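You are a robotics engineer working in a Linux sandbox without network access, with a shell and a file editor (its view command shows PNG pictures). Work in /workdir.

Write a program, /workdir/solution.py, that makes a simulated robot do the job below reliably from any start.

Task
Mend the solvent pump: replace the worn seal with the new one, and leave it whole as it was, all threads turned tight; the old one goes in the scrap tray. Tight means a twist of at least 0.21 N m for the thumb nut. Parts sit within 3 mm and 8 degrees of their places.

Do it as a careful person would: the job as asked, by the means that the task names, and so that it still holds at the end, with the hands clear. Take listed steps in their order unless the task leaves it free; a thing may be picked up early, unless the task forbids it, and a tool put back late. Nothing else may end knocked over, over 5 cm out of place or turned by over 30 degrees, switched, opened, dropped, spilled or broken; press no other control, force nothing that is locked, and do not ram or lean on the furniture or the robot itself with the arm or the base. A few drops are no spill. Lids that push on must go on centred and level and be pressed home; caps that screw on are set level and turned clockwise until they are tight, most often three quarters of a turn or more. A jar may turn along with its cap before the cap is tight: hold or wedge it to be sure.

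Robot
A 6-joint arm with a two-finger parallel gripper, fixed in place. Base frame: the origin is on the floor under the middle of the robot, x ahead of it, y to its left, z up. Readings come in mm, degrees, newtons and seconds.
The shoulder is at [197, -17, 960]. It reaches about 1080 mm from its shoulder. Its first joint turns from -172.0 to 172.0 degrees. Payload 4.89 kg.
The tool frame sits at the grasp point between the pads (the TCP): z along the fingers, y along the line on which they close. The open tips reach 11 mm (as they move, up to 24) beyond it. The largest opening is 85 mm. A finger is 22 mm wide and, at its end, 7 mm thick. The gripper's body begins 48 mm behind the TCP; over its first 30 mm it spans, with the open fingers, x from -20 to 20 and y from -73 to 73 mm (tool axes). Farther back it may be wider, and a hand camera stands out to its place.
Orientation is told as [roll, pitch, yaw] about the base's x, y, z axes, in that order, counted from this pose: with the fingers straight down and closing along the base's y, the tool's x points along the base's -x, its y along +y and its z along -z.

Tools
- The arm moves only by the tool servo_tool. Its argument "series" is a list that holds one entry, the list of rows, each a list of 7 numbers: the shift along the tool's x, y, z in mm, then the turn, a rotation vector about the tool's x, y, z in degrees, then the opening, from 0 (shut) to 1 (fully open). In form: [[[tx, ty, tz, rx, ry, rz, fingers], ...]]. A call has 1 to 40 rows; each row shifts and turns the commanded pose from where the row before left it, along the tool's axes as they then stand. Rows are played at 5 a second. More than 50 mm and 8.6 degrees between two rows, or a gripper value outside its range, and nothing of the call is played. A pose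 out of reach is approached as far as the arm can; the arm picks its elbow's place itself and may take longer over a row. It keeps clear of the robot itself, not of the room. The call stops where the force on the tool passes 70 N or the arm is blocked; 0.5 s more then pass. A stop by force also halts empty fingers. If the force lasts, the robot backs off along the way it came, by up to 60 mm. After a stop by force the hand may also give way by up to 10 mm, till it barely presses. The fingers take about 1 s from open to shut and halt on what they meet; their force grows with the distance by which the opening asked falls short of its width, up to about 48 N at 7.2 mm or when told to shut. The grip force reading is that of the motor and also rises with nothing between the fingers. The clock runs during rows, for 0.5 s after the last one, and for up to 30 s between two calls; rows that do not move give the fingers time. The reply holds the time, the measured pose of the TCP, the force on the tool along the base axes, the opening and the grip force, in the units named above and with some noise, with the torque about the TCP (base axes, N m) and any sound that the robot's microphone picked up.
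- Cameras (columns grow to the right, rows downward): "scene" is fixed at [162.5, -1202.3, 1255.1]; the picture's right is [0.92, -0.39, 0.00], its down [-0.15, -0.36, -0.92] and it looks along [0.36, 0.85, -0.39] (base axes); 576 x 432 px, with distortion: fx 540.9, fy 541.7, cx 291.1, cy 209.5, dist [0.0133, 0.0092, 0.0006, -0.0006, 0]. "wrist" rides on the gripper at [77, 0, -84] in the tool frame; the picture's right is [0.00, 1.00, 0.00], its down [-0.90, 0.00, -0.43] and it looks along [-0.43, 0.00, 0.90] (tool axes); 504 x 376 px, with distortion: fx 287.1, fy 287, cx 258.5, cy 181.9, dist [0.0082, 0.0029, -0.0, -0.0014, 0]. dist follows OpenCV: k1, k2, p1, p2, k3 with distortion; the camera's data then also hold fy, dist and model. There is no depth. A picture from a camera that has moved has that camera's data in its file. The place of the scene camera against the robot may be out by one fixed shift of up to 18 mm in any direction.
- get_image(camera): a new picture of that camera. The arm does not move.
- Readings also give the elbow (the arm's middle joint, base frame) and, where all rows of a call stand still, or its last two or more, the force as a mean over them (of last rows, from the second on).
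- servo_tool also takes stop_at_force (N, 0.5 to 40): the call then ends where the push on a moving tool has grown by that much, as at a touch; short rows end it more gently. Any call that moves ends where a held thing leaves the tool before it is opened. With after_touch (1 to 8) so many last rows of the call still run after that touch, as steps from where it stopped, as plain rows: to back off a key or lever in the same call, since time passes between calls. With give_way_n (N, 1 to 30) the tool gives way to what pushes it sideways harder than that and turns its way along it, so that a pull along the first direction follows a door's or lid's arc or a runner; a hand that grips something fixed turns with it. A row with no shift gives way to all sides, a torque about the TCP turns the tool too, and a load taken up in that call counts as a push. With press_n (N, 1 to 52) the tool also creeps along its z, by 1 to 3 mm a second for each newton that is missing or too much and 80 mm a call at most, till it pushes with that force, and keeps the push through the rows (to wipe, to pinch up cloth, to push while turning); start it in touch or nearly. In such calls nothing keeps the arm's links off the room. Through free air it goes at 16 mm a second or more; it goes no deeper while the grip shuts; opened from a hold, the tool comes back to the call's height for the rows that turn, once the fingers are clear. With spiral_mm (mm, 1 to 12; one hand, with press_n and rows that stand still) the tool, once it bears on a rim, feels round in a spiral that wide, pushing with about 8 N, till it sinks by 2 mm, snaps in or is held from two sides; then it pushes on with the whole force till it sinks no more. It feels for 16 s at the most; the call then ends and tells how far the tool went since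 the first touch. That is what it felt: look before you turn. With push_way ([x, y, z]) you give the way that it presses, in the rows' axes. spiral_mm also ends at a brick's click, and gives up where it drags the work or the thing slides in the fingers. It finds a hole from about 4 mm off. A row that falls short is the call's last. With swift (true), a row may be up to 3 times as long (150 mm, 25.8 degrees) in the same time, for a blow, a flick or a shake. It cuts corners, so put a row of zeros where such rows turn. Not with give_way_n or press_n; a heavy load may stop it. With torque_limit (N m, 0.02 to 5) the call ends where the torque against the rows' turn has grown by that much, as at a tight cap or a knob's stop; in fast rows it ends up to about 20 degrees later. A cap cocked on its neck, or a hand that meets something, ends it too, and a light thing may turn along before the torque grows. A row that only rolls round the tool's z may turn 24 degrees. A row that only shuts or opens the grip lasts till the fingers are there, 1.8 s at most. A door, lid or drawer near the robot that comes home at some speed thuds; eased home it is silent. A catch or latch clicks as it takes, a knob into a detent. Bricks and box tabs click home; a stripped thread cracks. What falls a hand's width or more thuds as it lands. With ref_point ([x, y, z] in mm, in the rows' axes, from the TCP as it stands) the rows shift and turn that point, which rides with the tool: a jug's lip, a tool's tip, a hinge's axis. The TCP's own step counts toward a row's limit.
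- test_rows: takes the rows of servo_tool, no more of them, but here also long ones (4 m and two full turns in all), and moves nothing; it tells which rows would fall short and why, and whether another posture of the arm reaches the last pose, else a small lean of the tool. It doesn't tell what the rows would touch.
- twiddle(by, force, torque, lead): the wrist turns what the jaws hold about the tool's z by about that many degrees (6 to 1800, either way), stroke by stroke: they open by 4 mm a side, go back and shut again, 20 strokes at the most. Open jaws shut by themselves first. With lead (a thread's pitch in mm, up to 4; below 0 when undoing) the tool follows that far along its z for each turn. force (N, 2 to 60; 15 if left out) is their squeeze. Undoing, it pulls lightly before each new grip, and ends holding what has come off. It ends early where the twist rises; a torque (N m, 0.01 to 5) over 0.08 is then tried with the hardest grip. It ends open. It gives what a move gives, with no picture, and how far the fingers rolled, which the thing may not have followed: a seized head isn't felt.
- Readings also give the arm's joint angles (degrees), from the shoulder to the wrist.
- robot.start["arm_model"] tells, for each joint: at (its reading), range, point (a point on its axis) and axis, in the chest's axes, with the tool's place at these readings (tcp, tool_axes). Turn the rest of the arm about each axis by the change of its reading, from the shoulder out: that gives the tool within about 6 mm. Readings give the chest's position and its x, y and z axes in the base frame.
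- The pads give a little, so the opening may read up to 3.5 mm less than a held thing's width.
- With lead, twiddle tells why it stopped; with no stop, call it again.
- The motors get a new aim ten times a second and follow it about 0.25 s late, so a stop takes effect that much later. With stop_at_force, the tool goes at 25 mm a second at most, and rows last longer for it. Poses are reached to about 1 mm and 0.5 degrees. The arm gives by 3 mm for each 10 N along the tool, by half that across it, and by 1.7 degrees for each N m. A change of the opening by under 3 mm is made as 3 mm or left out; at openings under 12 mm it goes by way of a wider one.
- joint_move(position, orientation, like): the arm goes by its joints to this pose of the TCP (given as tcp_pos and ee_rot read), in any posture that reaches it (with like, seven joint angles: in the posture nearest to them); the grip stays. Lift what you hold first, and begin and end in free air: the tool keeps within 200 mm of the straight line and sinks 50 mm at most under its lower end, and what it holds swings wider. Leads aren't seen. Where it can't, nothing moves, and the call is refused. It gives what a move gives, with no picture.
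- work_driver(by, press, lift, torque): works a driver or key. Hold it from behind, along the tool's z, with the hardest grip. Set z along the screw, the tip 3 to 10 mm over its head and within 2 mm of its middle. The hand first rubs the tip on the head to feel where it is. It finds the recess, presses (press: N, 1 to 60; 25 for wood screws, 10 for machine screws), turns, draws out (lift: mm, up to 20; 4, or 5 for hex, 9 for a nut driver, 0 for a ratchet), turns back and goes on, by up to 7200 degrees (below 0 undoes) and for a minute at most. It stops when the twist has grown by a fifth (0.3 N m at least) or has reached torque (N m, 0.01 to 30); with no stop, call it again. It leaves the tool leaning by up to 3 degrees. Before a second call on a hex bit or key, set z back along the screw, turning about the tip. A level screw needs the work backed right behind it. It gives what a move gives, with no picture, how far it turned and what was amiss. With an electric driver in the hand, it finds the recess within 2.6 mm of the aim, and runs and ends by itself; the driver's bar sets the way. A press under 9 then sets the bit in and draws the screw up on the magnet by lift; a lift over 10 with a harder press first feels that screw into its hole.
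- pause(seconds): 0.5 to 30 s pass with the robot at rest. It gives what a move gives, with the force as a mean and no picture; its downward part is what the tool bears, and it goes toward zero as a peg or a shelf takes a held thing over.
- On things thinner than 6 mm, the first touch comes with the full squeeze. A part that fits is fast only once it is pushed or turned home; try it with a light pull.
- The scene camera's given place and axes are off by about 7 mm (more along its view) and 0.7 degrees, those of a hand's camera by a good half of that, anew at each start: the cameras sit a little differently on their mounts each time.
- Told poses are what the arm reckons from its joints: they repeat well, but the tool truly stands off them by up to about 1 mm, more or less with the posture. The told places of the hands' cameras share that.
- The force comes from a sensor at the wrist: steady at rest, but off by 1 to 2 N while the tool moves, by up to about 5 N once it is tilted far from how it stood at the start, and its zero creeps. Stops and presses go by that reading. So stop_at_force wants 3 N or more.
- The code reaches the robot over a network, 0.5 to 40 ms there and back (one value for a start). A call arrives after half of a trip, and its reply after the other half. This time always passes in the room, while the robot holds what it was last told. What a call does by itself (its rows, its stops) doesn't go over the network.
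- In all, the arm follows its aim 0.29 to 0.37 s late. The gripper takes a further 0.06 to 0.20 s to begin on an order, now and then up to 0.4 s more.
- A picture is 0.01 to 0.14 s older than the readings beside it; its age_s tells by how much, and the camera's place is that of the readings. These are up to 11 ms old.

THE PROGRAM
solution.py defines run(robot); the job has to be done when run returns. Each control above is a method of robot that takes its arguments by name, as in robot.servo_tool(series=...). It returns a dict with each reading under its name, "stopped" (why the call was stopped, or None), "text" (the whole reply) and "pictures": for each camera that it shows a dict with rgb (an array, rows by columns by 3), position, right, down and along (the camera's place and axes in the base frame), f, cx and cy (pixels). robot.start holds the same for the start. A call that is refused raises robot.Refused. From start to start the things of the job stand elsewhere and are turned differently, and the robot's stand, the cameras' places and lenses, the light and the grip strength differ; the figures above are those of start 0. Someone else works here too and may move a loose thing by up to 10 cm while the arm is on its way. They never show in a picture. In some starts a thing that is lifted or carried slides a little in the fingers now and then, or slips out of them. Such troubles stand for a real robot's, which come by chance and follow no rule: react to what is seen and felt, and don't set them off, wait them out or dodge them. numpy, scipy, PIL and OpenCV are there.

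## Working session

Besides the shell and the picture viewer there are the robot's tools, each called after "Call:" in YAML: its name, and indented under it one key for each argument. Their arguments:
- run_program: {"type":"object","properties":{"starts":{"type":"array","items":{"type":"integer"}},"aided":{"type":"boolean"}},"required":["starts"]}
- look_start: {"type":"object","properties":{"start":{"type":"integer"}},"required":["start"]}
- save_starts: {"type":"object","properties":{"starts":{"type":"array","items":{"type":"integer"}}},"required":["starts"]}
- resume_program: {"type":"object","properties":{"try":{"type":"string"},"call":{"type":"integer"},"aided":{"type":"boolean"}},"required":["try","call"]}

Start 0 reads:
time_s: 0.0
tcp_pos: [125.8, -545.8, 1072.7]
ee_rot: [0.0, 0.0, 0.0]
force: [0.0, 0.0, 0.0]
wrist_torque: [0.0, 0.0, 0.0]
finger_gap: 85.0
grasp_force: 0.1
joint angles: [-97.2, 6.4, 0.0, 93.6, 99.9, 90.0, -97.2]
elbow: [61.0, -47.9, 1381.9]
chest position: [0.1, -0.1, 960.1]
chest axes: [[1.0, 0.0, 0.0], [0.0, 1.0, 0.0], [0.0, 0.0, 1.0]]
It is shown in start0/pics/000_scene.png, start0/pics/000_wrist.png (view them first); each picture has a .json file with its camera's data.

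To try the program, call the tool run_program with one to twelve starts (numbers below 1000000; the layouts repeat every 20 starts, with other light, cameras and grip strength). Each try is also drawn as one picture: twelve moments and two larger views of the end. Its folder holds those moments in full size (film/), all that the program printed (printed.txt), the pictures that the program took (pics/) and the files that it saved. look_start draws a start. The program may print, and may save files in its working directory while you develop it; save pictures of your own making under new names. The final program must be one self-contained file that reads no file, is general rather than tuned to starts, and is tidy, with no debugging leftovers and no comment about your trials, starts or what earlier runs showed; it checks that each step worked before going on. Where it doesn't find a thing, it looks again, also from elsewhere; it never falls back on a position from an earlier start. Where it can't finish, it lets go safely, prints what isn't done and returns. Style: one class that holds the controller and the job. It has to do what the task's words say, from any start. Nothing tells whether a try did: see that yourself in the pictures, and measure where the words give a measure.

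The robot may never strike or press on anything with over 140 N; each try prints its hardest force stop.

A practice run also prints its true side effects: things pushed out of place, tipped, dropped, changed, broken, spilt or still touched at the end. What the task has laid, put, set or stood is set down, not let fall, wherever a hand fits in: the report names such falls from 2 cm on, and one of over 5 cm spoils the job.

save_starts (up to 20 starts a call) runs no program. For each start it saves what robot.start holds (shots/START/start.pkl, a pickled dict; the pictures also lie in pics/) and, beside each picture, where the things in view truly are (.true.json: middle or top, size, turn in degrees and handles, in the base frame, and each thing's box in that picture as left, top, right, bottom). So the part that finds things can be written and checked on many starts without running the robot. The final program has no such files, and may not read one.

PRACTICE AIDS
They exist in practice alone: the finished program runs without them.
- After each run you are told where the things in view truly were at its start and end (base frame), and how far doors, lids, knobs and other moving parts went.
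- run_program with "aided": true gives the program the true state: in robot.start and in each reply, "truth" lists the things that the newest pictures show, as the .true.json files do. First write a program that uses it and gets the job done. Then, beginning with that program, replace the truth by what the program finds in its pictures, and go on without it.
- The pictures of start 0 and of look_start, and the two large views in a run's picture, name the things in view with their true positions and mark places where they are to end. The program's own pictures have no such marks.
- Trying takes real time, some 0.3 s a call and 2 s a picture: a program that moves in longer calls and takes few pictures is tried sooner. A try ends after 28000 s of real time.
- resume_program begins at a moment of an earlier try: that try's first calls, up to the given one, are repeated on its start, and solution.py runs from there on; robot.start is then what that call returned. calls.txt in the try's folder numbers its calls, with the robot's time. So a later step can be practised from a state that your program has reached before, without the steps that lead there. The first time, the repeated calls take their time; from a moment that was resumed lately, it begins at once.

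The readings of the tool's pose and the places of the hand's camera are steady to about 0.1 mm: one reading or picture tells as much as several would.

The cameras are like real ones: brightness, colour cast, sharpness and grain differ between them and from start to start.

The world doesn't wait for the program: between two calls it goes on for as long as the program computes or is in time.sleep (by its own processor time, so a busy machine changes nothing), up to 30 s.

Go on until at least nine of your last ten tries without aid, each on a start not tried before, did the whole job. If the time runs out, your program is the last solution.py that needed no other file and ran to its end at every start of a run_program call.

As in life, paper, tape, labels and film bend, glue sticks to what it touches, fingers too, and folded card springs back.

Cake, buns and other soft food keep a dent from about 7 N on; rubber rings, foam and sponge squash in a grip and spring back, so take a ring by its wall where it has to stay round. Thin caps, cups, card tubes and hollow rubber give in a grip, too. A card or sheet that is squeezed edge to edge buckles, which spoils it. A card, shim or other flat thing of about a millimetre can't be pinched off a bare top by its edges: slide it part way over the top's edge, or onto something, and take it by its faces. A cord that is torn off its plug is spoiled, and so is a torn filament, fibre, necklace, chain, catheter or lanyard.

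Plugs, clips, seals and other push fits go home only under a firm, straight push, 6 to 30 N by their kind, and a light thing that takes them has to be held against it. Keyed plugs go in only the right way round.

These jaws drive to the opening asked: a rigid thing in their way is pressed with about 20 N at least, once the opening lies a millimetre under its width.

```bash
cd /workdir; ls -laR . | head -50; cat start0/pics/*.json
```

```text
.:
total 16
drwxr-xr-x  4 agent agent 4096 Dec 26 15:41 .
drwxr-xr-x 22 root  root  4096 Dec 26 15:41 ..
drwxr-xr-x  2 agent agent 4096 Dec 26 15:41 pics
drwxr-xr-x  3 agent agent 4096 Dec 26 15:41 start0

./pics:
total 8
drwxr-xr-x 2 agent agent 4096 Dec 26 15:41 .
drwxr-xr-x 4 agent agent 4096 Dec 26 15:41 ..

./start0:
total 12
drwxr-xr-x 3 agent agent 4096 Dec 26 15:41 .
drwxr-xr-x 4 agent agent 4096 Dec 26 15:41 ..
drwxr-xr-x 2 agent agent 4096 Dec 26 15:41 pics

./start0/pics:
total 596
drwxr-xr-x 2 agent agent   4096 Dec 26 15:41 .
drwxr-xr-x 3 agent agent   4096 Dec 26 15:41 ..
-rw-r--r-- 1 agent agent    275 Jan  1  1970 000_scene.json
-rw-r--r-- 1 agent agent 362645 Jan  1  1970 000_scene.png
-rw-r--r-- 1 agent agent    271 Jan  1  1970 000_wrist.json
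-rw-r--r-- 1 agent agent 225557 Jan  1  1970 000_wrist.png
{"position": [162.5, -1202.3, 1255.1], "right": [0.9223, -0.3866, 0.0], "down": [-0.1522, -0.363, -0.9193], "along": [0.3554, 0.8478, -0.3936], "f": 540.9, "cx": 291.1, "cy": 209.5, "fy": 541.7, "dist": [0.0133, 0.0092, 0.0006, -0.0006, 0], "model": "radial", "age_s": 0.082}{"position": [48.8, -545.2, 1156.1], "right": [0.0009, 1.0, -0.0002], "down": [0.9025, -0.0006, 0.4306], "along": [0.4306, -0.0005, -0.9025], "f": 287.1, "cx": 258.5, "cy": 181.9, "fy": 287.0, "dist": [0.0082, 0.0029, -0.0, -0.0014, 0], "model": "radial", "age_s": 0.035}
```

View /workdir/start0/pics/000_scene.png

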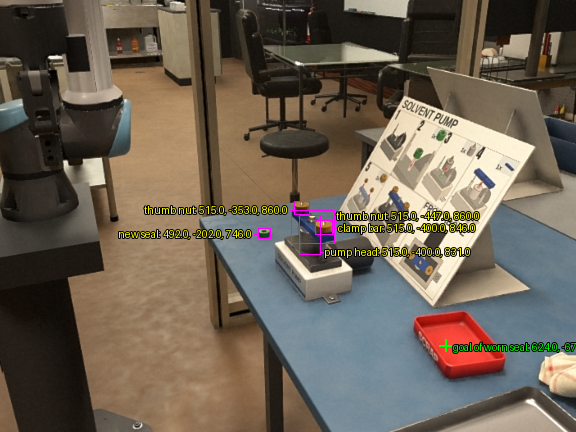

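View /workdir/start0/pics/000_wrist.png

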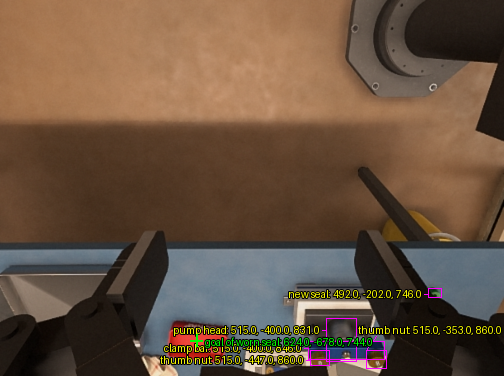

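Call:
save_starts:
  starts: [0,1,2,3,4,5,6,7,8,9,10,11,12,13,14,15,16,17,18,19]

```text
shots/0: start.pkl, pics/000_scene.true.json, pics/000_wrist.true.json
shots/1: start.pkl, pics/000_scene.true.json, pics/000_wrist.true.json
shots/2: start.pkl, pics/000_scene.true.json, pics/000_wrist.true.json
shots/3: start.pkl, pics/000_scene.true.json, pics/000_wrist.true.json
shots/4: start.pkl, pics/000_scene.true.json, pics/000_wrist.true.json
shots/5: start.pkl, pics/000_scene.true.json, pics/000_wrist.true.json
shots/6: start.pkl, pics/000_scene.true.json, pics/000_wrist.true.json
shots/7: start.pkl, pics/000_scene.true.json, pics/000_wrist.true.json
shots/8: start.pkl, pics/000_scene.true.json, pics/000_wrist.true.json
shots/9: start.pkl, pics/000_scene.true.json, pics/000_wrist.true.json
shots/10: start.pkl, pics/000_scene.true.json, pics/000_wrist.true.json
shots/11: start.pkl, pics/000_scene.true.json, pics/000_wrist.true.json
shots/12: start.pkl, pics/000_scene.true.json, pics/000_wrist.true.json
shots/13: start.pkl, pics/000_scene.true.json, pics/000_wrist.true.json
shots/14: start.pkl, pics/000_scene.true.json, pics/000_wrist.true.json
shots/15: start.pkl, pics/000_scene.true.json, pics/000_wrist.true.json
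shots/16: start.pkl, pics/000_scene.true.json, pics/000_wrist.true.json
shots/17: start.pkl, pics/000_scene.true.json, pics/000_wrist.true.json
shots/18: start.pkl, pics/000_scene.true.json, pics/000_wrist.true.json
shots/19: start.pkl, pics/000_scene.true.json, pics/000_wrist.true.json
```

Call:
look_start:
  start: 1

```text
time_s: 0.0
tcp_pos: [548.6, 111.0, 1129.5]
ee_rot: [0.0, 0.0, 0.0]
force: [0.0, 0.0, 0.0]
wrist_torque: [0.0, 0.0, 0.0]
finger_gap: 85.1
grasp_force: 0.0
joint angles: [-2.7, -1.2, 0.0, 93.1, 91.9, 90.0, -2.7]
elbow: [52.0, 7.0, 1384.9]
chest position: [0.0, 0.0, 960.2]
chest axes: [[1.0, -0.0004, 0.0], [0.0004, 1.0, 0.0], [0.0, 0.0, 1.0]]
pictures: runs/002_start1/pics/000_scene.png, runs/002_start1/pics/000_wrist.png
```

```bash
cd /workdir; cat shots/0/pics/000_scene.true.json; echo; cat shots/0/pics/000_wrist.true.json; echo; python3 -c "
import pickle
s=pickle.load(open('shots/0/start.pkl','rb'))
for k,v in s.items():
    if k=='pictures':
        for c,p in v.items(): print(c,{a:(b if a!='rgb' else b.shape) for a,b in p.items()})
    else: print(k,repr(v))
"; nproc; free -g; python3 -c "import cv2,scipy,numpy;print(cv2.__version__,scipy.__version__,numpy.__version__)"; pip list 2>/dev/null
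```

```text
{"time_s": 0.0, "things": [{"name": "new seal", "centre": [492.0, -202.0, 746.0], "size": [24.0, 23.0, 12.0], "yaw": -154.0, "tilt": 0, "foot_top_z": [740.0, 752.0], "box": [258, 228, 270, 238]}, {"name": "pump head", "centre": [515.0, -400.0, 831.0], "size": [44.0, 44.0, 62.0], "yaw": -90.0, "tilt": 0, "foot_top_z": [800.0, 862.0], "box": [299, 215, 320, 254]}, {"name": "clamp bar", "centre": [515.0, -400.0, 846.0], "size": [124.0, 28.0, 12.0], "yaw": -90.0, "tilt": 0, "foot_top_z": [840.0, 852.0], "box": [291, 210, 334, 243]}, {"name": "thumb nut", "centre": [515.0, -353.0, 860.0], "size": [28.0, 28.0, 15.0], "yaw": -90.0, "tilt": 0, "foot_top_z": [852.0, 867.0], "box": [294, 201, 309, 214]}, {"name": "thumb nut", "centre": [515.0, -447.0, 860.0], "size": [28.0, 28.0, 15.0], "yaw": -90.0, "tilt": 0, "foot_top_z": [852.0, 867.0], "box": [315, 220, 332, 234]}, {"name": "scrap", "top": [624.0, -678.0, 744.0], "size": [114.0, 84.0], "yaw": -101.0}]}
{"time_s": 0.0, "things": [{"name": "new seal", "centre": [492.0, -202.0, 746.0], "size": [24.0, 23.0, 12.0], "yaw": -154.0, "tilt": 0, "foot_top_z": [740.0, 752.0], "box": [428, 288, 441, 297]}, {"name": "pump head", "centre": [515.0, -400.0, 831.0], "size": [44.0, 44.0, 62.0], "yaw": -90.0, "tilt": 0, "foot_top_z": [800.0, 862.0], "box": [326, 318, 356, 361]}, {"name": "clamp bar", "centre": [515.0, -400.0, 846.0], "size": [124.0, 28.0, 12.0], "yaw": -90.0, "tilt": 0, "foot_top_z": [840.0, 852.0], "box": [308, 341, 384, 359]}, {"name": "thumb nut", "centre": [515.0, -353.0, 860.0], "size": [28.0, 28.0, 15.0], "yaw": -90.0, "tilt": 0, "foot_top_z": [852.0, 867.0], "box": [366, 350, 386, 368]}, {"name": "thumb nut", "centre": [515.0, -447.0, 860.0], "size": [28.0, 28.0, 15.0], "yaw": -90.0, "tilt": 0, "foot_top_z":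 [852.0, 867.0], "box": [310, 350, 329, 365]}, {"name": "scrap", "top": [624.0, -678.0, 744.0], "size": [114.0, 84.0], "yaw": -101.0}]}
stopped None
text 'time_s: 0.0\ntcp_pos: [125.8, -545.8, 1072.7]\nee_rot: [0.0, 0.0, 0.0]\nforce: [0.0, 0.0, 0.0]\nwrist_torque: [0.0, 0.0, 0.0]\nfinger_gap: 85.0\ngrasp_force: 0.1\njoint angles: [-97.2, 6.4, 0.0, 93.6, 99.9, 90.0, -97.2]\nelbow: [61.0, -47.9, 1381.9]\nchest position: [0.1, -0.1, 960.1]\nchest axes: [[1.0, 0.0, 0.0], [0.0, 1.0, 0.0], [0.0, 0.0, 1.0]]'
time_s 0.0
tcp_pos [125.8, -545.8, 1072.7]
ee_rot [0.0, 0.0, 0.0]
force [0.0, 0.0, 0.0]
wrist_torque [0.0, 0.0, 0.0]
finger_gap 85.0
grasp_force 0.1
joint angles [-97.2, 6.4, 0.0, 93.6, 99.9, 90.0, -97.2]
elbow [61.0, -47.9, 1381.9]
chest position [0.1, -0.1, 960.1]
chest axes [[1.0, 0.0, 0.0], [0.0, 1.0, 0.0], [0.0, 0.0, 1.0]]
scene {'position': array([  162.5, -1202.3,  1255.1]), 'right': array([ 0.9223, -0.3866,  0.    ]), 'down': array([-0.1522, -0.363 , -0.9193]), 'along': array([ 0.3554,  0.8478, -0.3936]), 'f': 540.9, 'cx': 291.1, 'cy': 209.5, 'fy': 541.7, 'dist': array([ 0.0133,  0.0092,  0.0006, -0.0006,  0.    ]), 'model': 'radial', 'age_s': 0.082, 'rgb': (432, 576, 3)}
wrist {'position': array([  48.8, -545.2, 1156.1]), 'right': array([ 9.e-04,  1.e+00, -2.e-04]), 'down': array([ 9.025e-01, -6.000e-04,  4.306e-01]), 'along': array([ 4.306e-01, -5.000e-04, -9.025e-01]), 'f': 287.1, 'cx': 258.5, 'cy': 181.9, 'fy': 287.0, 'dist': array([ 0.0082,  0.0029, -0.    , -0.0014,  0.    ]), 'model': 'radial', 'age_s': 0.035, 'rgb': (376, 504, 3)}
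arm_model {'at': [-97.24, 6.35, 0.0, 93.59, 99.93, 90.02, -97.23], 'range': [[-170.0, 170.0], [-95.0, 112.0], [0.0, 0.0], [2.0, 164.0], [-66.0, 273.0], [-170.0, 170.0], [-175.0, 175.0]], 'point': [[60.0, 0.0, 0.0], [196.9, -17.4, 0.0], [196.9, -17.4, 0.0], [61.0, -47.5, 422.4], [12.4, -430.6, 354.7], [138.4, -446.6, 354.7], [125.7, -545.8, 254.7]], 'axis': [[0.0, 0.0, 1.0], [0.992, -0.126, 0.0], [0.0, 0.0, 0.0], [0.992, -0.126, 0.0], [-0.992, 0.126, 0.0], [0.126, 0.992, 0.0001], [-0.0003, 0.0001, -1.0]], 'slides': [False, False, False, False, False, False, False], 'tcp': [125.7, -545.7, 112.7], 'tool_axes': [[-1.0, 0.0001, 0.0003], [0.0001, 1.0, 0.0001], [-0.0003, 0.0001, -1.0]]}
2
               total        used        free      shared  buff/cache   available
Mem:               3           0           3           0           0           3
Swap:              0           0           0
4.12.0 1.16.1 2.3.5
```

View /workdir/runs/002_start1/pics/000_scene.png

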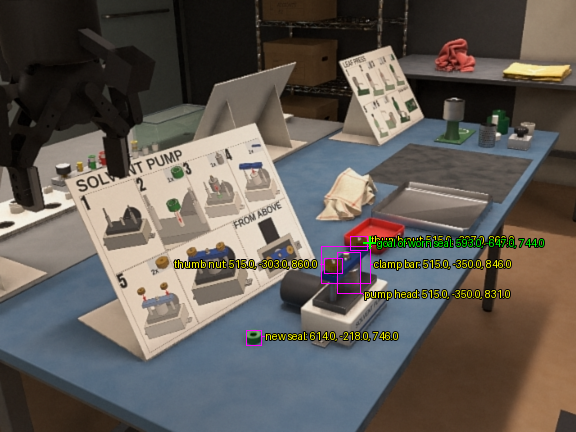

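View /workdir/runs/002_start1/pics/000_wrist.png

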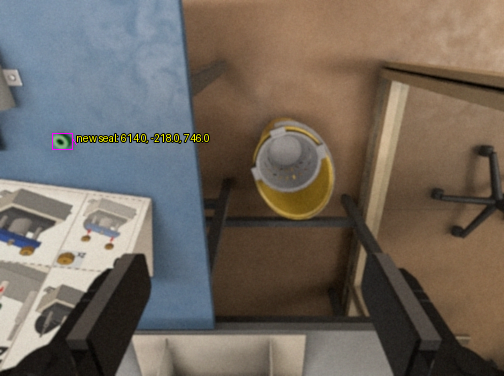

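```bash
cd /workdir; cat > /tmp/ls.py <<'E'
import pickle,json,numpy as np
from PIL import Image
ims=[];ws=[]
for i in range(20):
    s=pickle.load(open(f'shots/{i}/start.pkl','rb'))
    t=json.load(open(f'shots/{i}/pics/000_scene.true.json'))
    print(i,'tcp',s['tcp_pos'],s['ee_rot'],'cam',s['pictures']['scene']['position'],round(s['pictures']['scene']['f']),s['pictures']['scene']['rgb'].shape, s['pictures']['wrist']['rgb'].shape, s['pictures']['wrist']['f'],s['chest position'], s['arm_model']['point'][1])
    for x in t['things']:
        print('    ',x['name'],x.get('centre',x.get('top')),x['size'],x['yaw'],x.get('foot_top_z'))
    ims.append(s['pictures']['scene']['rgb']);ws.append(s['pictures']['wrist']['rgb'])
for k in range(0,20,6):
    sub=ims[k:k+6]
    while len(sub)<6: sub.append(np.zeros_like(ims[0]))
    Image.fromarray(np.vstack([np.hstack(sub[:3]),np.hstack(sub[3:])])).save(f'/tmp/sc{k//6}.png')
E
python3 /tmp/ls.py
```

```text
0 tcp [125.8, -545.8, 1072.7] [0.0, 0.0, 0.0] cam [  162.5 -1202.3  1255.1] 541 (432, 576, 3) (376, 504, 3) 287.1 [0.1, -0.1, 960.1] [196.9, -17.4, 0.0]
     new seal [492.0, -202.0, 746.0] [24.0, 23.0, 12.0] -154.0 [740.0, 752.0]
     pump head [515.0, -400.0, 831.0] [44.0, 44.0, 62.0] -90.0 [800.0, 862.0]
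     clamp bar [515.0, -400.0, 846.0] [124.0, 28.0, 12.0] -90.0 [840.0, 852.0]
     thumb nut [515.0, -353.0, 860.0] [28.0, 28.0, 15.0] -90.0 [852.0, 867.0]
     thumb nut [515.0, -447.0, 860.0] [28.0, 28.0, 15.0] -90.0 [852.0, 867.0]
     scrap [624.0, -678.0, 744.0] [114.0, 84.0] -101.0 None
1 tcp [548.6, 111.0, 1129.5] [0.0, 0.0, 0.0] cam [ 124.4  431.6 1312. ] 587 (432, 576, 3) (376, 504, 3) 287.1 [0.0, 0.0, 960.2] [66.5, 137.8, 0.0]
     new seal [614.0, -218.0, 746.0] [24.0, 23.0, 12.0] 68.0 [740.0, 752.0]
     pump head [515.0, -350.0, 831.0] [44.0, 44.0, 62.0] -90.0 [800.0, 862.0]
     clamp bar [515.0, -350.0, 846.0] [124.0, 28.0, 12.0] -90.0 [840.0, 852.0]
     thumb nut [515.0, -303.0, 860.0] [28.0, 28.0, 15.0] -90.0 [852.0, 867.0]
     thumb nut [515.0, -397.0, 860.0] [28.0, 28.0, 15.0] -90.0 [852.0, 867.0]
     scrap [593.0, -647.0, 744.0] [114.0, 84.0] -94.0 None
2 tcp [407.4, -205.4, 1073.5] [-0.1, 0.1, -0.1] cam [  355.  -1261.5  1174. ] 524 (432, 576, 3) (376, 504, 3) 287.1 [-0.2, -0.0, 960.0] [165.5, 89.0, 0.0]
     new seal [447.0, -232.0, 746.0] [24.0, 23.0, 12.0] -41.0 [740.0, 752.0]
     pump head [515.0, -450.0, 831.0] [44.0, 44.0, 62.0] -90.0 [800.0, 862.0]
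     clamp bar [515.0, -450.0, 846.0] [124.0, 28.0, 12.0] -90.0 [840.0, 852.0]
     thumb nut [515.0, -403.0, 860.0] [28.0, 28.0, 15.0] -90.0 [852.0, 867.0]
     thumb nut [515.0, -497.0, 860.0] [28.0, 28.0, 15.0] -90.0 [852.0, 867.0]
     scrap [738.0, -695.0, 744.0] [114.0, 84.0] -79.0 None
3 tcp [411.9, 408.4, 1086.5] [0.0, 0.0, 0.0] cam [-463.6  910.7 1150.3] 567 (432, 576, 3) (376, 504, 3) 287.1 [0.1, -0.1, 960.2] [-18.8, 113.3, 0.0]
     new seal [204.0, 779.0, 746.0] [24.0, 23.0, 12.0] 86.0 [740.0, 752.0]
     pump head [187.0, 682.0, 831.0] [44.0, 44.0, 62.0] -45.0 [800.0, 862.0]
     clamp bar [187.0, 682.0, 846.0] [124.0, 28.0, 12.0] -45.0 [840.0, 852.0]
     thumb nut [154.0, 716.0, 860.0] [28.0, 28.0, 15.0] -45.0 [852.0, 867.0]
     thumb nut [220.0, 649.0, 860.0] [28.0, 28.0, 15.0] -45.0 [852.0, 867.0]
     scrap [374.0, 507.0, 744.0] [114.0, 84.0] -67.0 None
     scrap tray [374.0, 507.0, 752.0] [120.0, 90.0, 25.0] -67.0 [740.0, 765.0]
     steel tray [562.0, 336.0, 752.0] [230.0, 230.0, 25.0] -45.0 [740.0, 765.0]Traceback (most recent call last):
  File "/tmp/ls.py", line 9, in <module>
    print('    ',x['name'],x.get('centre',x.get('top')),x['size'],x['yaw'],x.get('foot_top_z'))
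                                                        ~^^^^^^^^
KeyError: 'size'
```

```bash
cd /workdir; sed -i "s/x\['size'\],x\['yaw'\]/x.get('size'),x.get('yaw')/" /tmp/ls.py; python3 /tmp/ls.py; cat shots/3/pics/000_scene.true.json
```

```text
0 tcp [125.8, -545.8, 1072.7] [0.0, 0.0, 0.0] cam [  162.5 -1202.3  1255.1] 541 (432, 576, 3) (376, 504, 3) 287.1 [0.1, -0.1, 960.1] [196.9, -17.4, 0.0]
     new seal [492.0, -202.0, 746.0] [24.0, 23.0, 12.0] -154.0 [740.0, 752.0]
     pump head [515.0, -400.0, 831.0] [44.0, 44.0, 62.0] -90.0 [800.0, 862.0]
     clamp bar [515.0, -400.0, 846.0] [124.0, 28.0, 12.0] -90.0 [840.0, 852.0]
     thumb nut [515.0, -353.0, 860.0] [28.0, 28.0, 15.0] -90.0 [852.0, 867.0]
     thumb nut [515.0, -447.0, 860.0] [28.0, 28.0, 15.0] -90.0 [852.0, 867.0]
     scrap [624.0, -678.0, 744.0] [114.0, 84.0] -101.0 None
1 tcp [548.6, 111.0, 1129.5] [0.0, 0.0, 0.0] cam [ 124.4  431.6 1312. ] 587 (432, 576, 3) (376, 504, 3) 287.1 [0.0, 0.0, 960.2] [66.5, 137.8, 0.0]
     new seal [614.0, -218.0, 746.0] [24.0, 23.0, 12.0] 68.0 [740.0, 752.0]
     pump head [515.0, -350.0, 831.0] [44.0, 44.0, 62.0] -90.0 [800.0, 862.0]
     clamp bar [515.0, -350.0, 846.0] [124.0, 28.0, 12.0] -90.0 [840.0, 852.0]
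     thumb nut [515.0, -303.0, 860.0] [28.0, 28.0, 15.0] -90.0 [852.0, 867.0]
     thumb nut [515.0, -397.0, 860.0] [28.0, 28.0, 15.0] -90.0 [852.0, 867.0]
     scrap [593.0, -647.0, 744.0] [114.0, 84.0] -94.0 None
2 tcp [407.4, -205.4, 1073.5] [-0.1, 0.1, -0.1] cam [  355.  -1261.5  1174. ] 524 (432, 576, 3) (376, 504, 3) 287.1 [-0.2, -0.0, 960.0] [165.5, 89.0, 0.0]
     new seal [447.0, -232.0, 746.0] [24.0, 23.0, 12.0] -41.0 [740.0, 752.0]
     pump head [515.0, -450.0, 831.0] [44.0, 44.0, 62.0] -90.0 [800.0, 862.0]
     clamp bar [515.0, -450.0, 846.0] [124.0, 28.0, 12.0] -90.0 [840.0, 852.0]
     thumb nut [515.0, -403.0, 860.0] [28.0, 28.0, 15.0] -90.0 [852.0, 867.0]
     thumb nut [515.0, -497.0, 860.0] [28.0, 28.0, 15.0] -90.0 [852.0, 867.0]
     scrap [738.0, -695.0, 744.0] [114.0, 84.0] -79.0 None
3 tcp [411.9, 408.4, 1086.5] [0.0, 0.0, 0.0] cam [-463.6  910.7 1150.3] 567 (432, 576, 3) (376, 504, 3) 287.1 [0.1, -0.1, 960.2] [-18.8, 113.3, 0.0]
     new seal [204.0, 779.0, 746.0] [24.0, 23.0, 12.0] 86.0 [740.0, 752.0]
     pump head [187.0, 682.0, 831.0] [44.0, 44.0, 62.0] -45.0 [800.0, 862.0]
     clamp bar [187.0, 682.0, 846.0] [124.0, 28.0, 12.0] -45.0 [840.0, 852.0]
     thumb nut [154.0, 716.0, 860.0] [28.0, 28.0, 15.0] -45.0 [852.0, 867.0]
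     thumb nut [220.0, 649.0, 860.0] [28.0, 28.0, 15.0] -45.0 [852.0, 867.0]
     scrap [374.0, 507.0, 744.0] [114.0, 84.0] -67.0 None
     scrap tray [374.0, 507.0, 752.0] [120.0, 90.0, 25.0] -67.0 [740.0, 765.0]
     steel tray [562.0, 336.0, 752.0] [230.0, 230.0, 25.0] -45.0 [740.0, 765.0]
     muslin [673.0, 507.0, 766.0] None None None
4 tcp [522.2, -37.0, 1119.7] [-0.1, -0.1, -0.1] cam [ 335.2  449.7 1108.4] 587 (432, 576, 3) (376, 504, 3) 287.1 [0.0, 0.0, 960.0] [110.2, 128.6, 0.0]
     new seal [688.0, -153.0, 746.0] [24.0, 23.0, 12.0] 163.0 [740.0, 752.0]
     pump head [615.0, -250.0, 831.0] [44.0, 44.0, 62.0] -90.0 [800.0, 862.0]
     clamp bar [615.0, -250.0, 846.0] [124.0, 28.0, 12.0] -90.0 [840.0, 852.0]
     thumb nut [615.0, -203.0, 860.0] [28.0, 28.0, 15.0] -90.0 [852.0, 867.0]
     thumb nut [615.0, -297.0, 860.0] [28.0, 28.0, 15.0] -90.0 [852.0, 867.0]
     scrap [617.0, -485.0, 744.0] [114.0, 84.0] -115.0 None
5 tcp [285.1, -386.5, 1139.3] [0.1, 0.0, -0.1] cam [ -54.1 -948.  1273.5] 576 (432, 576, 3) (376, 504, 3) 287.1 [-0.1, -0.0, 960.1] [194.6, 30.5, 0.0]
     new seal [671.0, -41.0, 746.0] [24.0, 23.0, 12.0] -129.0 [740.0, 752.0]
     pump head [465.0, -350.0, 831.0] [44.0, 44.0, 62.0] -90.0 [800.0, 862.0]
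     clamp bar [465.0, -350.0, 846.0] [124.0, 28.0, 12.0] -90.0 [840.0, 852.0]
     thumb nut [465.0, -303.0, 860.0] [28.0, 28.0, 15.0] -90.0 [852.0, 867.0]
     thumb nut [465.0, -397.0, 860.0] [28.0, 28.0, 15.0] -90.0 [852.0, 867.0]
     scrap [585.0, -592.0, 744.0] [114.0, 84.0] -110.0 None
6 tcp [498.0, -257.3, 1160.8] [0.0, 0.0, 0.0] cam [  291.2 -1017.7  1262.3] 515 (432, 576, 3) (376, 504, 3) 287.1 [0.1, 0.1, 960.1] [158.8, 96.3, 0.0]
     new seal [615.0, -161.0, 746.0] [24.0, 23.0, 12.0] 149.0 [740.0, 752.0]
     pump head [515.0, -300.0, 831.0] [44.0, 44.0, 62.0] -90.0 [800.0, 862.0]
     clamp bar [515.0, -300.0, 846.0] [124.0, 28.0, 12.0] -90.0 [840.0, 852.0]
     thumb nut [515.0, -253.0, 860.0] [28.0, 28.0, 15.0] -90.0 [852.0, 867.0]
     thumb nut [515.0, -347.0, 860.0] [28.0, 28.0, 15.0] -90.0 [852.0, 867.0]
     scrap [573.0, -487.0, 744.0] [114.0, 84.0] -81.0 None
     pump leaflet [794.0, -267.0, 873.0] [420.0, 193.0, 265.0] -88.0 [740.0, 1005.0]
7 tcp [559.1, 46.6, 1086.5] [-0.1, -0.2, 0.0] cam [ 248.2  472.6 1092.4] 587 (432, 576, 3) (376, 504, 3) 287.1 [0.2, -0.0, 960.0] [84.4, 135.8, 0.0]
     new seal [771.0, -245.0, 746.0] [24.0, 23.0, 12.0] 120.0 [740.0, 752.0]
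     pump head [615.0, -300.0, 831.0] [44.0, 44.0, 62.0] -90.0 [800.0, 862.0]
     clamp bar [615.0, -300.0, 846.0] [124.0, 28.0, 12.0] -90.0 [840.0, 852.0]
     thumb nut [615.0, -253.0, 860.0] [28.0, 28.0, 15.0] -90.0 [852.0, 867.0]
     thumb nut [615.0, -347.0, 860.0] [28.0, 28.0, 15.0] -90.0 [852.0, 867.0]
8 tcp [560.3, -128.4, 1104.4] [0.0, 0.0, 0.0] cam [-368.6 -962.4 1147.7] 587 (432, 576, 3) (376, 504, 3) 287.1 [-0.0, 0.2, 960.1] [127.7, 120.2, 0.0]
     new seal [686.0, -67.0, 746.0] [24.0, 23.0, 12.0] -109.0 [740.0, 752.0]
     pump head [565.0, -350.0, 831.0] [44.0, 44.0, 62.0] -90.0 [800.0, 862.0]
     clamp bar [565.0, -350.0, 846.0] [124.0, 28.0, 12.0] -90.0 [840.0, 852.0]
     thumb nut [565.0, -303.0, 860.0] [28.0, 28.0, 15.0] -90.0 [852.0, 867.0]
     thumb nut [565.0, -397.0, 860.0] [28.0, 28.0, 15.0] -90.0 [852.0, 867.0]
     scrap [621.0, -590.0, 744.0] [114.0, 84.0] -123.0 None
9 tcp [559.9, 30.4, 1077.5] [-0.1, 0.0, 0.0] cam [  305.  -1051.5  1239.8] 475 (432, 576, 3) (376, 504, 3) 287.1 [-0.1, -0.3, 960.1] [88.7, 135.0, 0.0]
     new seal [577.0, -284.0, 746.0] [24.0, 23.0, 12.0] 5.0 [740.0, 752.0]
     pump head [615.0, -400.0, 831.0] [44.0, 44.0, 62.0] -90.0 [800.0, 862.0]
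     clamp bar [615.0, -400.0, 846.0] [124.0, 28.0, 12.0] -90.0 [840.0, 852.0]
     thumb nut [615.0, -353.0, 860.0] [28.0, 28.0, 15.0] -90.0 [852.0, 867.0]
     thumb nut [615.0, -447.0, 860.0] [28.0, 28.0, 15.0] -90.0 [852.0, 867.0]
     scrap [690.0, -600.0, 744.0] [114.0, 84.0] -123.0 None
10 tcp [318.5, -353.7, 1058.4] [0.0, 0.0, 0.0] cam [ 143.7  638.7 1363.2] 587 (432, 576, 3) (376, 504, 3) 287.1 [-0.0, -0.1, 959.9] [191.0, 43.5, 0.0]
     new seal [657.0, -81.0, 746.0] [24.0, 23.0, 12.0] -84.0 [740.0, 752.0]
     pump head [565.0, -300.0, 831.0] [44.0, 44.0, 62.0] -90.0 [800.0, 862.0]
     clamp bar [565.0, -300.0, 846.0] [124.0, 28.0, 12.0] -90.0 [840.0, 852.0]
     thumb nut [565.0, -253.0, 860.0] [28.0, 28.0, 15.0] -90.0 [852.0, 867.0]
     thumb nut [565.0, -347.0, 860.0] [28.0, 28.0, 15.0] -90.0 [852.0, 867.0]
     scrap [583.0, -542.0, 744.0] [114.0, 84.0] -102.0 None
11 tcp [200.1, -439.3, 1058.0] [0.0, 0.0, 0.1] cam [ 193.1  289.7 1077.5] 518 (432, 576, 3) (376, 504, 3) 287.1 [0.1, -0.0, 960.0] [198.0, 1.9, 0.0]
     new seal [511.0, -234.0, 746.0] [24.0, 23.0, 12.0] 77.0 [740.0, 752.0]
     pump head [415.0, -300.0, 831.0] [44.0, 44.0, 62.0] -90.0 [800.0, 862.0]
     clamp bar [415.0, -300.0, 846.0] [124.0, 28.0, 12.0] -90.0 [840.0, 852.0]
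     thumb nut [415.0, -253.0, 860.0] [28.0, 28.0, 15.0] -90.0 [852.0, 867.0]
     thumb nut [415.0, -347.0, 860.0] [28.0, 28.0, 15.0] -90.0 [852.0, 867.0]
     scrap [522.0, -586.0, 744.0] [114.0, 84.0] -101.0 None
12 tcp [408.5, -265.2, 1150.8] [0.0, 0.0, -0.1] cam [ 482.6  278.6 1168.6] 532 (432, 576, 3) (376, 504, 3) 287.1 [-0.1, -0.2, 959.9] [173.1, 79.0, 0.0]
     new seal [602.0, -287.0, 746.0] [24.0, 23.0, 12.0] -74.0 [740.0, 752.0]
     pump head [565.0, -450.0, 831.0] [44.0, 44.0, 62.0] -90.0 [800.0, 862.0]
     clamp bar [565.0, -450.0, 846.0] [124.0, 28.0, 12.0] -90.0 [840.0, 852.0]
     thumb nut [565.0, -403.0, 860.0] [28.0, 28.0, 15.0] -90.0 [852.0, 867.0]
     thumb nut [565.0, -497.0, 860.0] [28.0, 28.0, 15.0] -90.0 [852.0, 867.0]
     scrap [623.0, -594.0, 744.0] [114.0, 84.0] -121.0 None
13 tcp [484.2, -352.3, 1115.4] [0.0, 0.0, 0.0] cam [  649.2 -1168.4  1193.2] 519 (432, 576, 3) (376, 504, 3) 287.1 [0.2, 0.0, 960.0] [171.3, 81.5, 0.0]
     new seal [780.0, -220.0, 746.0] [24.0, 23.0, 12.0] 68.0 [740.0, 752.0]
     pump head [615.0, -350.0, 831.0] [44.0, 44.0, 62.0] -90.0 [800.0, 862.0]
     clamp bar [615.0, -350.0, 846.0] [124.0, 28.0, 12.0] -90.0 [840.0, 852.0]
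     thumb nut [615.0, -303.0, 860.0] [28.0, 28.0, 15.0] -90.0 [852.0, 867.0]
     thumb nut [615.0, -397.0, 860.0] [28.0, 28.0, 15.0] -90.0 [852.0, 867.0]
     scrap [649.0, -544.0, 744.0] [114.0, 84.0] -130.0 None
     scrap tray [649.0, -544.0, 752.0] [120.0, 90.0, 25.0] -130.0 [740.0, 765.0]
14 tcp [577.5, -235.2, 1109.8] [0.0, 0.0, 0.0] cam [ 544.   426.3 1140.9] 539 (432, 576, 3) (376, 504, 3) 287.1 [-0.0, -0.2, 960.1] [145.1, 108.7, 0.0]
     new seal [686.0, -196.0, 746.0] [24.0, 23.0, 12.0] 172.0 [740.0, 752.0]
     pump head [565.0, -300.0, 831.0] [44.0, 44.0, 62.0] -90.0 [800.0, 862.0]
     clamp bar [565.0, -300.0, 846.0] [124.0, 28.0, 12.0] -90.0 [840.0, 852.0]
     thumb nut [565.0, -253.0, 860.0] [28.0, 28.0, 15.0] -90.0 [852.0, 867.0]
     thumb nut [565.0, -347.0, 860.0] [28.0, 28.0, 15.0] -90.0 [852.0, 867.0]
     scrap [642.0, -495.0, 744.0] [114.0, 84.0] -113.0 None
     pump leaflet [910.0, -320.0, 873.0] [420.0, 193.0, 265.0] -104.0 [740.0, 1005.0]
15 tcp [575.3, 174.0, 1111.1] [0.0, 0.1, -0.1] cam [ 281.7 -895.  1213.8] 470 (432, 576, 3) (376, 504, 3) 287.1 [-0.1, -0.1, 960.0] [49.3, 137.6, 0.0]
     new seal [619.0, -129.0, 746.0] [24.0, 23.0, 12.0] -29.0 [740.0, 752.0]
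     pump head [465.0, -250.0, 831.0] [44.0, 44.0, 62.0] -90.0 [800.0, 862.0]
     clamp bar [465.0, -250.0, 846.0] [124.0, 28.0, 12.0] -90.0 [840.0, 852.0]
     thumb nut [465.0, -203.0, 860.0] [28.0, 28.0, 15.0] -90.0 [852.0, 867.0]
     thumb nut [465.0, -297.0, 860.0] [28.0, 28.0, 15.0] -90.0 [852.0, 867.0]
     scrap [549.0, -403.0, 744.0] [114.0, 84.0] -94.0 None
16 tcp [347.0, -455.5, 1142.0] [0.0, 0.0, 0.0] cam [  71.5 -905.2 1193.7] 586 (432, 576, 3) (376, 504, 3) 287.1 [0.1, -0.0, 960.0] [191.4, 42.1, 0.0]
     new seal [642.0, -126.0, 746.0] [24.0, 23.0, 12.0] 100.0 [740.0, 752.0]
     pump head [615.0, -300.0, 831.0] [44.0, 44.0, 62.0] -90.0 [800.0, 862.0]
     clamp bar [615.0, -300.0, 846.0] [124.0, 28.0, 12.0] -90.0 [840.0, 852.0]
     thumb nut [615.0, -253.0, 860.0] [28.0, 28.0, 15.0] -90.0 [852.0, 867.0]
     thumb nut [615.0, -347.0, 860.0] [28.0, 28.0, 15.0] -90.0 [852.0, 867.0]
     scrap [763.0, -549.0, 744.0] [114.0, 84.0] -123.0 None
17 tcp [406.0, -308.5, 1088.0] [0.0, 0.0, 0.0] cam [ 122.2  608.5 1193.5] 587 (432, 576, 3) (376, 504, 3) 287.1 [-0.1, -0.2, 960.0] [177.8, 72.0, 0.0]
     new seal [546.0, -257.0, 746.0] [24.0, 23.0, 12.0] 13.0 [740.0, 752.0]
     pump head [465.0, -400.0, 831.0] [44.0, 44.0, 62.0] -90.0 [800.0, 862.0]
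     clamp bar [465.0, -400.0, 846.0] [124.0, 28.0, 12.0] -90.0 [840.0, 852.0]
     thumb nut [465.0, -353.0, 860.0] [28.0, 28.0, 15.0] -90.0 [852.0, 867.0]
     thumb nut [465.0, -447.0, 860.0] [28.0, 28.0, 15.0] -90.0 [852.0, 867.0]
     scrap [600.0, -609.0, 744.0] [114.0, 84.0] -93.0 None
18 tcp [626.6, 28.7, 1065.6] [0.0, -0.1, 0.0] cam [ 400.1  479.6 1113.6] 550 (432, 576, 3) (376, 504, 3) 287.1 [-0.2, 0.1, 959.8] [85.8, 135.6, 0.0]
     new seal [572.0, -97.0, 746.0] [24.0, 23.0, 12.0] 118.0 [740.0, 752.0]
     pump head [615.0, -400.0, 831.0] [44.0, 44.0, 62.0] -90.0 [800.0, 862.0]
     clamp bar [615.0, -400.0, 846.0] [124.0, 28.0, 12.0] -90.0 [840.0, 852.0]
     thumb nut [615.0, -353.0, 860.0] [28.0, 28.0, 15.0] -90.0 [852.0, 867.0]
     thumb nut [615.0, -447.0, 860.0] [28.0, 28.0, 15.0] -90.0 [852.0, 867.0]
19 tcp [265.3, -483.3, 1080.2] [0.0, 0.0, 0.0] cam [  227.6 -1086.8  1098.6] 536 (432, 576, 3) (376, 504, 3) 287.1 [0.0, -0.1, 960.1] [196.6, 19.8, 0.0]
     new seal [762.0, -43.0, 746.0] [24.0, 23.0, 12.0] 63.0 [740.0, 752.0]
     pump head [515.0, -350.0, 831.0] [44.0, 44.0, 62.0] -90.0 [800.0, 862.0]
     clamp bar [515.0, -350.0, 846.0] [124.0, 28.0, 12.0] -90.0 [840.0, 852.0]
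     thumb nut [515.0, -303.0, 860.0] [28.0, 28.0, 15.0] -90.0 [852.0, 867.0]
     thumb nut [515.0, -397.0, 860.0] [28.0, 28.0, 15.0] -90.0 [852.0, 867.0]
     scrap [582.0, -535.0, 744.0] [114.0, 84.0] -86.0 None
{"time_s": 0.0, "things": [{"name": "new seal", "centre": [204.0, 779.0, 746.0], "size": [24.0, 23.0, 12.0], "yaw": 86.0, "tilt": 0, "foot_top_z": [740.0, 752.0], "box": [230, 368, 249, 386]}, {"name": "pump head", "centre": [187.0, 682.0, 831.0], "size": [44.0, 44.0, 62.0], "yaw": -45.0, "tilt": 0, "foot_top_z": [800.0, 862.0], "box": [301, 290, 330, 342]}, {"name": "clamp bar", "centre": [187.0, 682.0, 846.0], "size": [124.0, 28.0, 12.0], "yaw": -45.0, "tilt": 0, "foot_top_z": [840.0, 852.0], "box": [280, 283, 341, 327]}, {"name": "thumb nut", "centre": [154.0, 716.0, 860.0], "size": [28.0, 28.0, 15.0], "yaw": -45.0, "tilt": 0, "foot_top_z": [852.0, 867.0], "box": [285, 295, 307, 314]}, {"name": "thumb nut", "centre": [220.0, 649.0, 860.0], "size": [28.0, 28.0, 15.0], "yaw": -45.0, "tilt": 0, "foot_top_z": [852.0, 867.0], "box": [317, 273, 338, 288]}, {"name": "scrap", "top": [374.0, 507.0, 744.0], "size": [114.0, 84.0], "yaw": -67.0}, {"name": "scrap tray", "centre": [374.0, 507.0, 752.0], "size": [120.0, 90.0, 25.0], "yaw": -67.0, "tilt": 0, "foot_top_z": [740.0, 765.0], "box": [331, 277, 411, 321]}, {"name": "steel tray", "centre": [562.0, 336.0, 752.0], "size": [230.0, 230.0, 25.0], "yaw": -45.0, "tilt": 0, "foot_top_z": [740.0, 765.0], "box": [339, 230, 472, 286]}, {"name": "muslin", "centre": [673.0, 507.0, 766.0], "corners": [[728.0, 412.0, 744.0], [758.0, 456.0, 743.0], [604.0, 617.0, 741.0], [572.0, 531.0, 749.0]], "top_z": 822.0, "own_corners": [[651.0, 459.0, 741.0], [753.0, 429.0, 741.0], [658.0, 580.0, 772.0], [604.0, 617.0, 741.0]], "lies_open":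 0.17, "box": [276, 214, 344, 270]}]}
```

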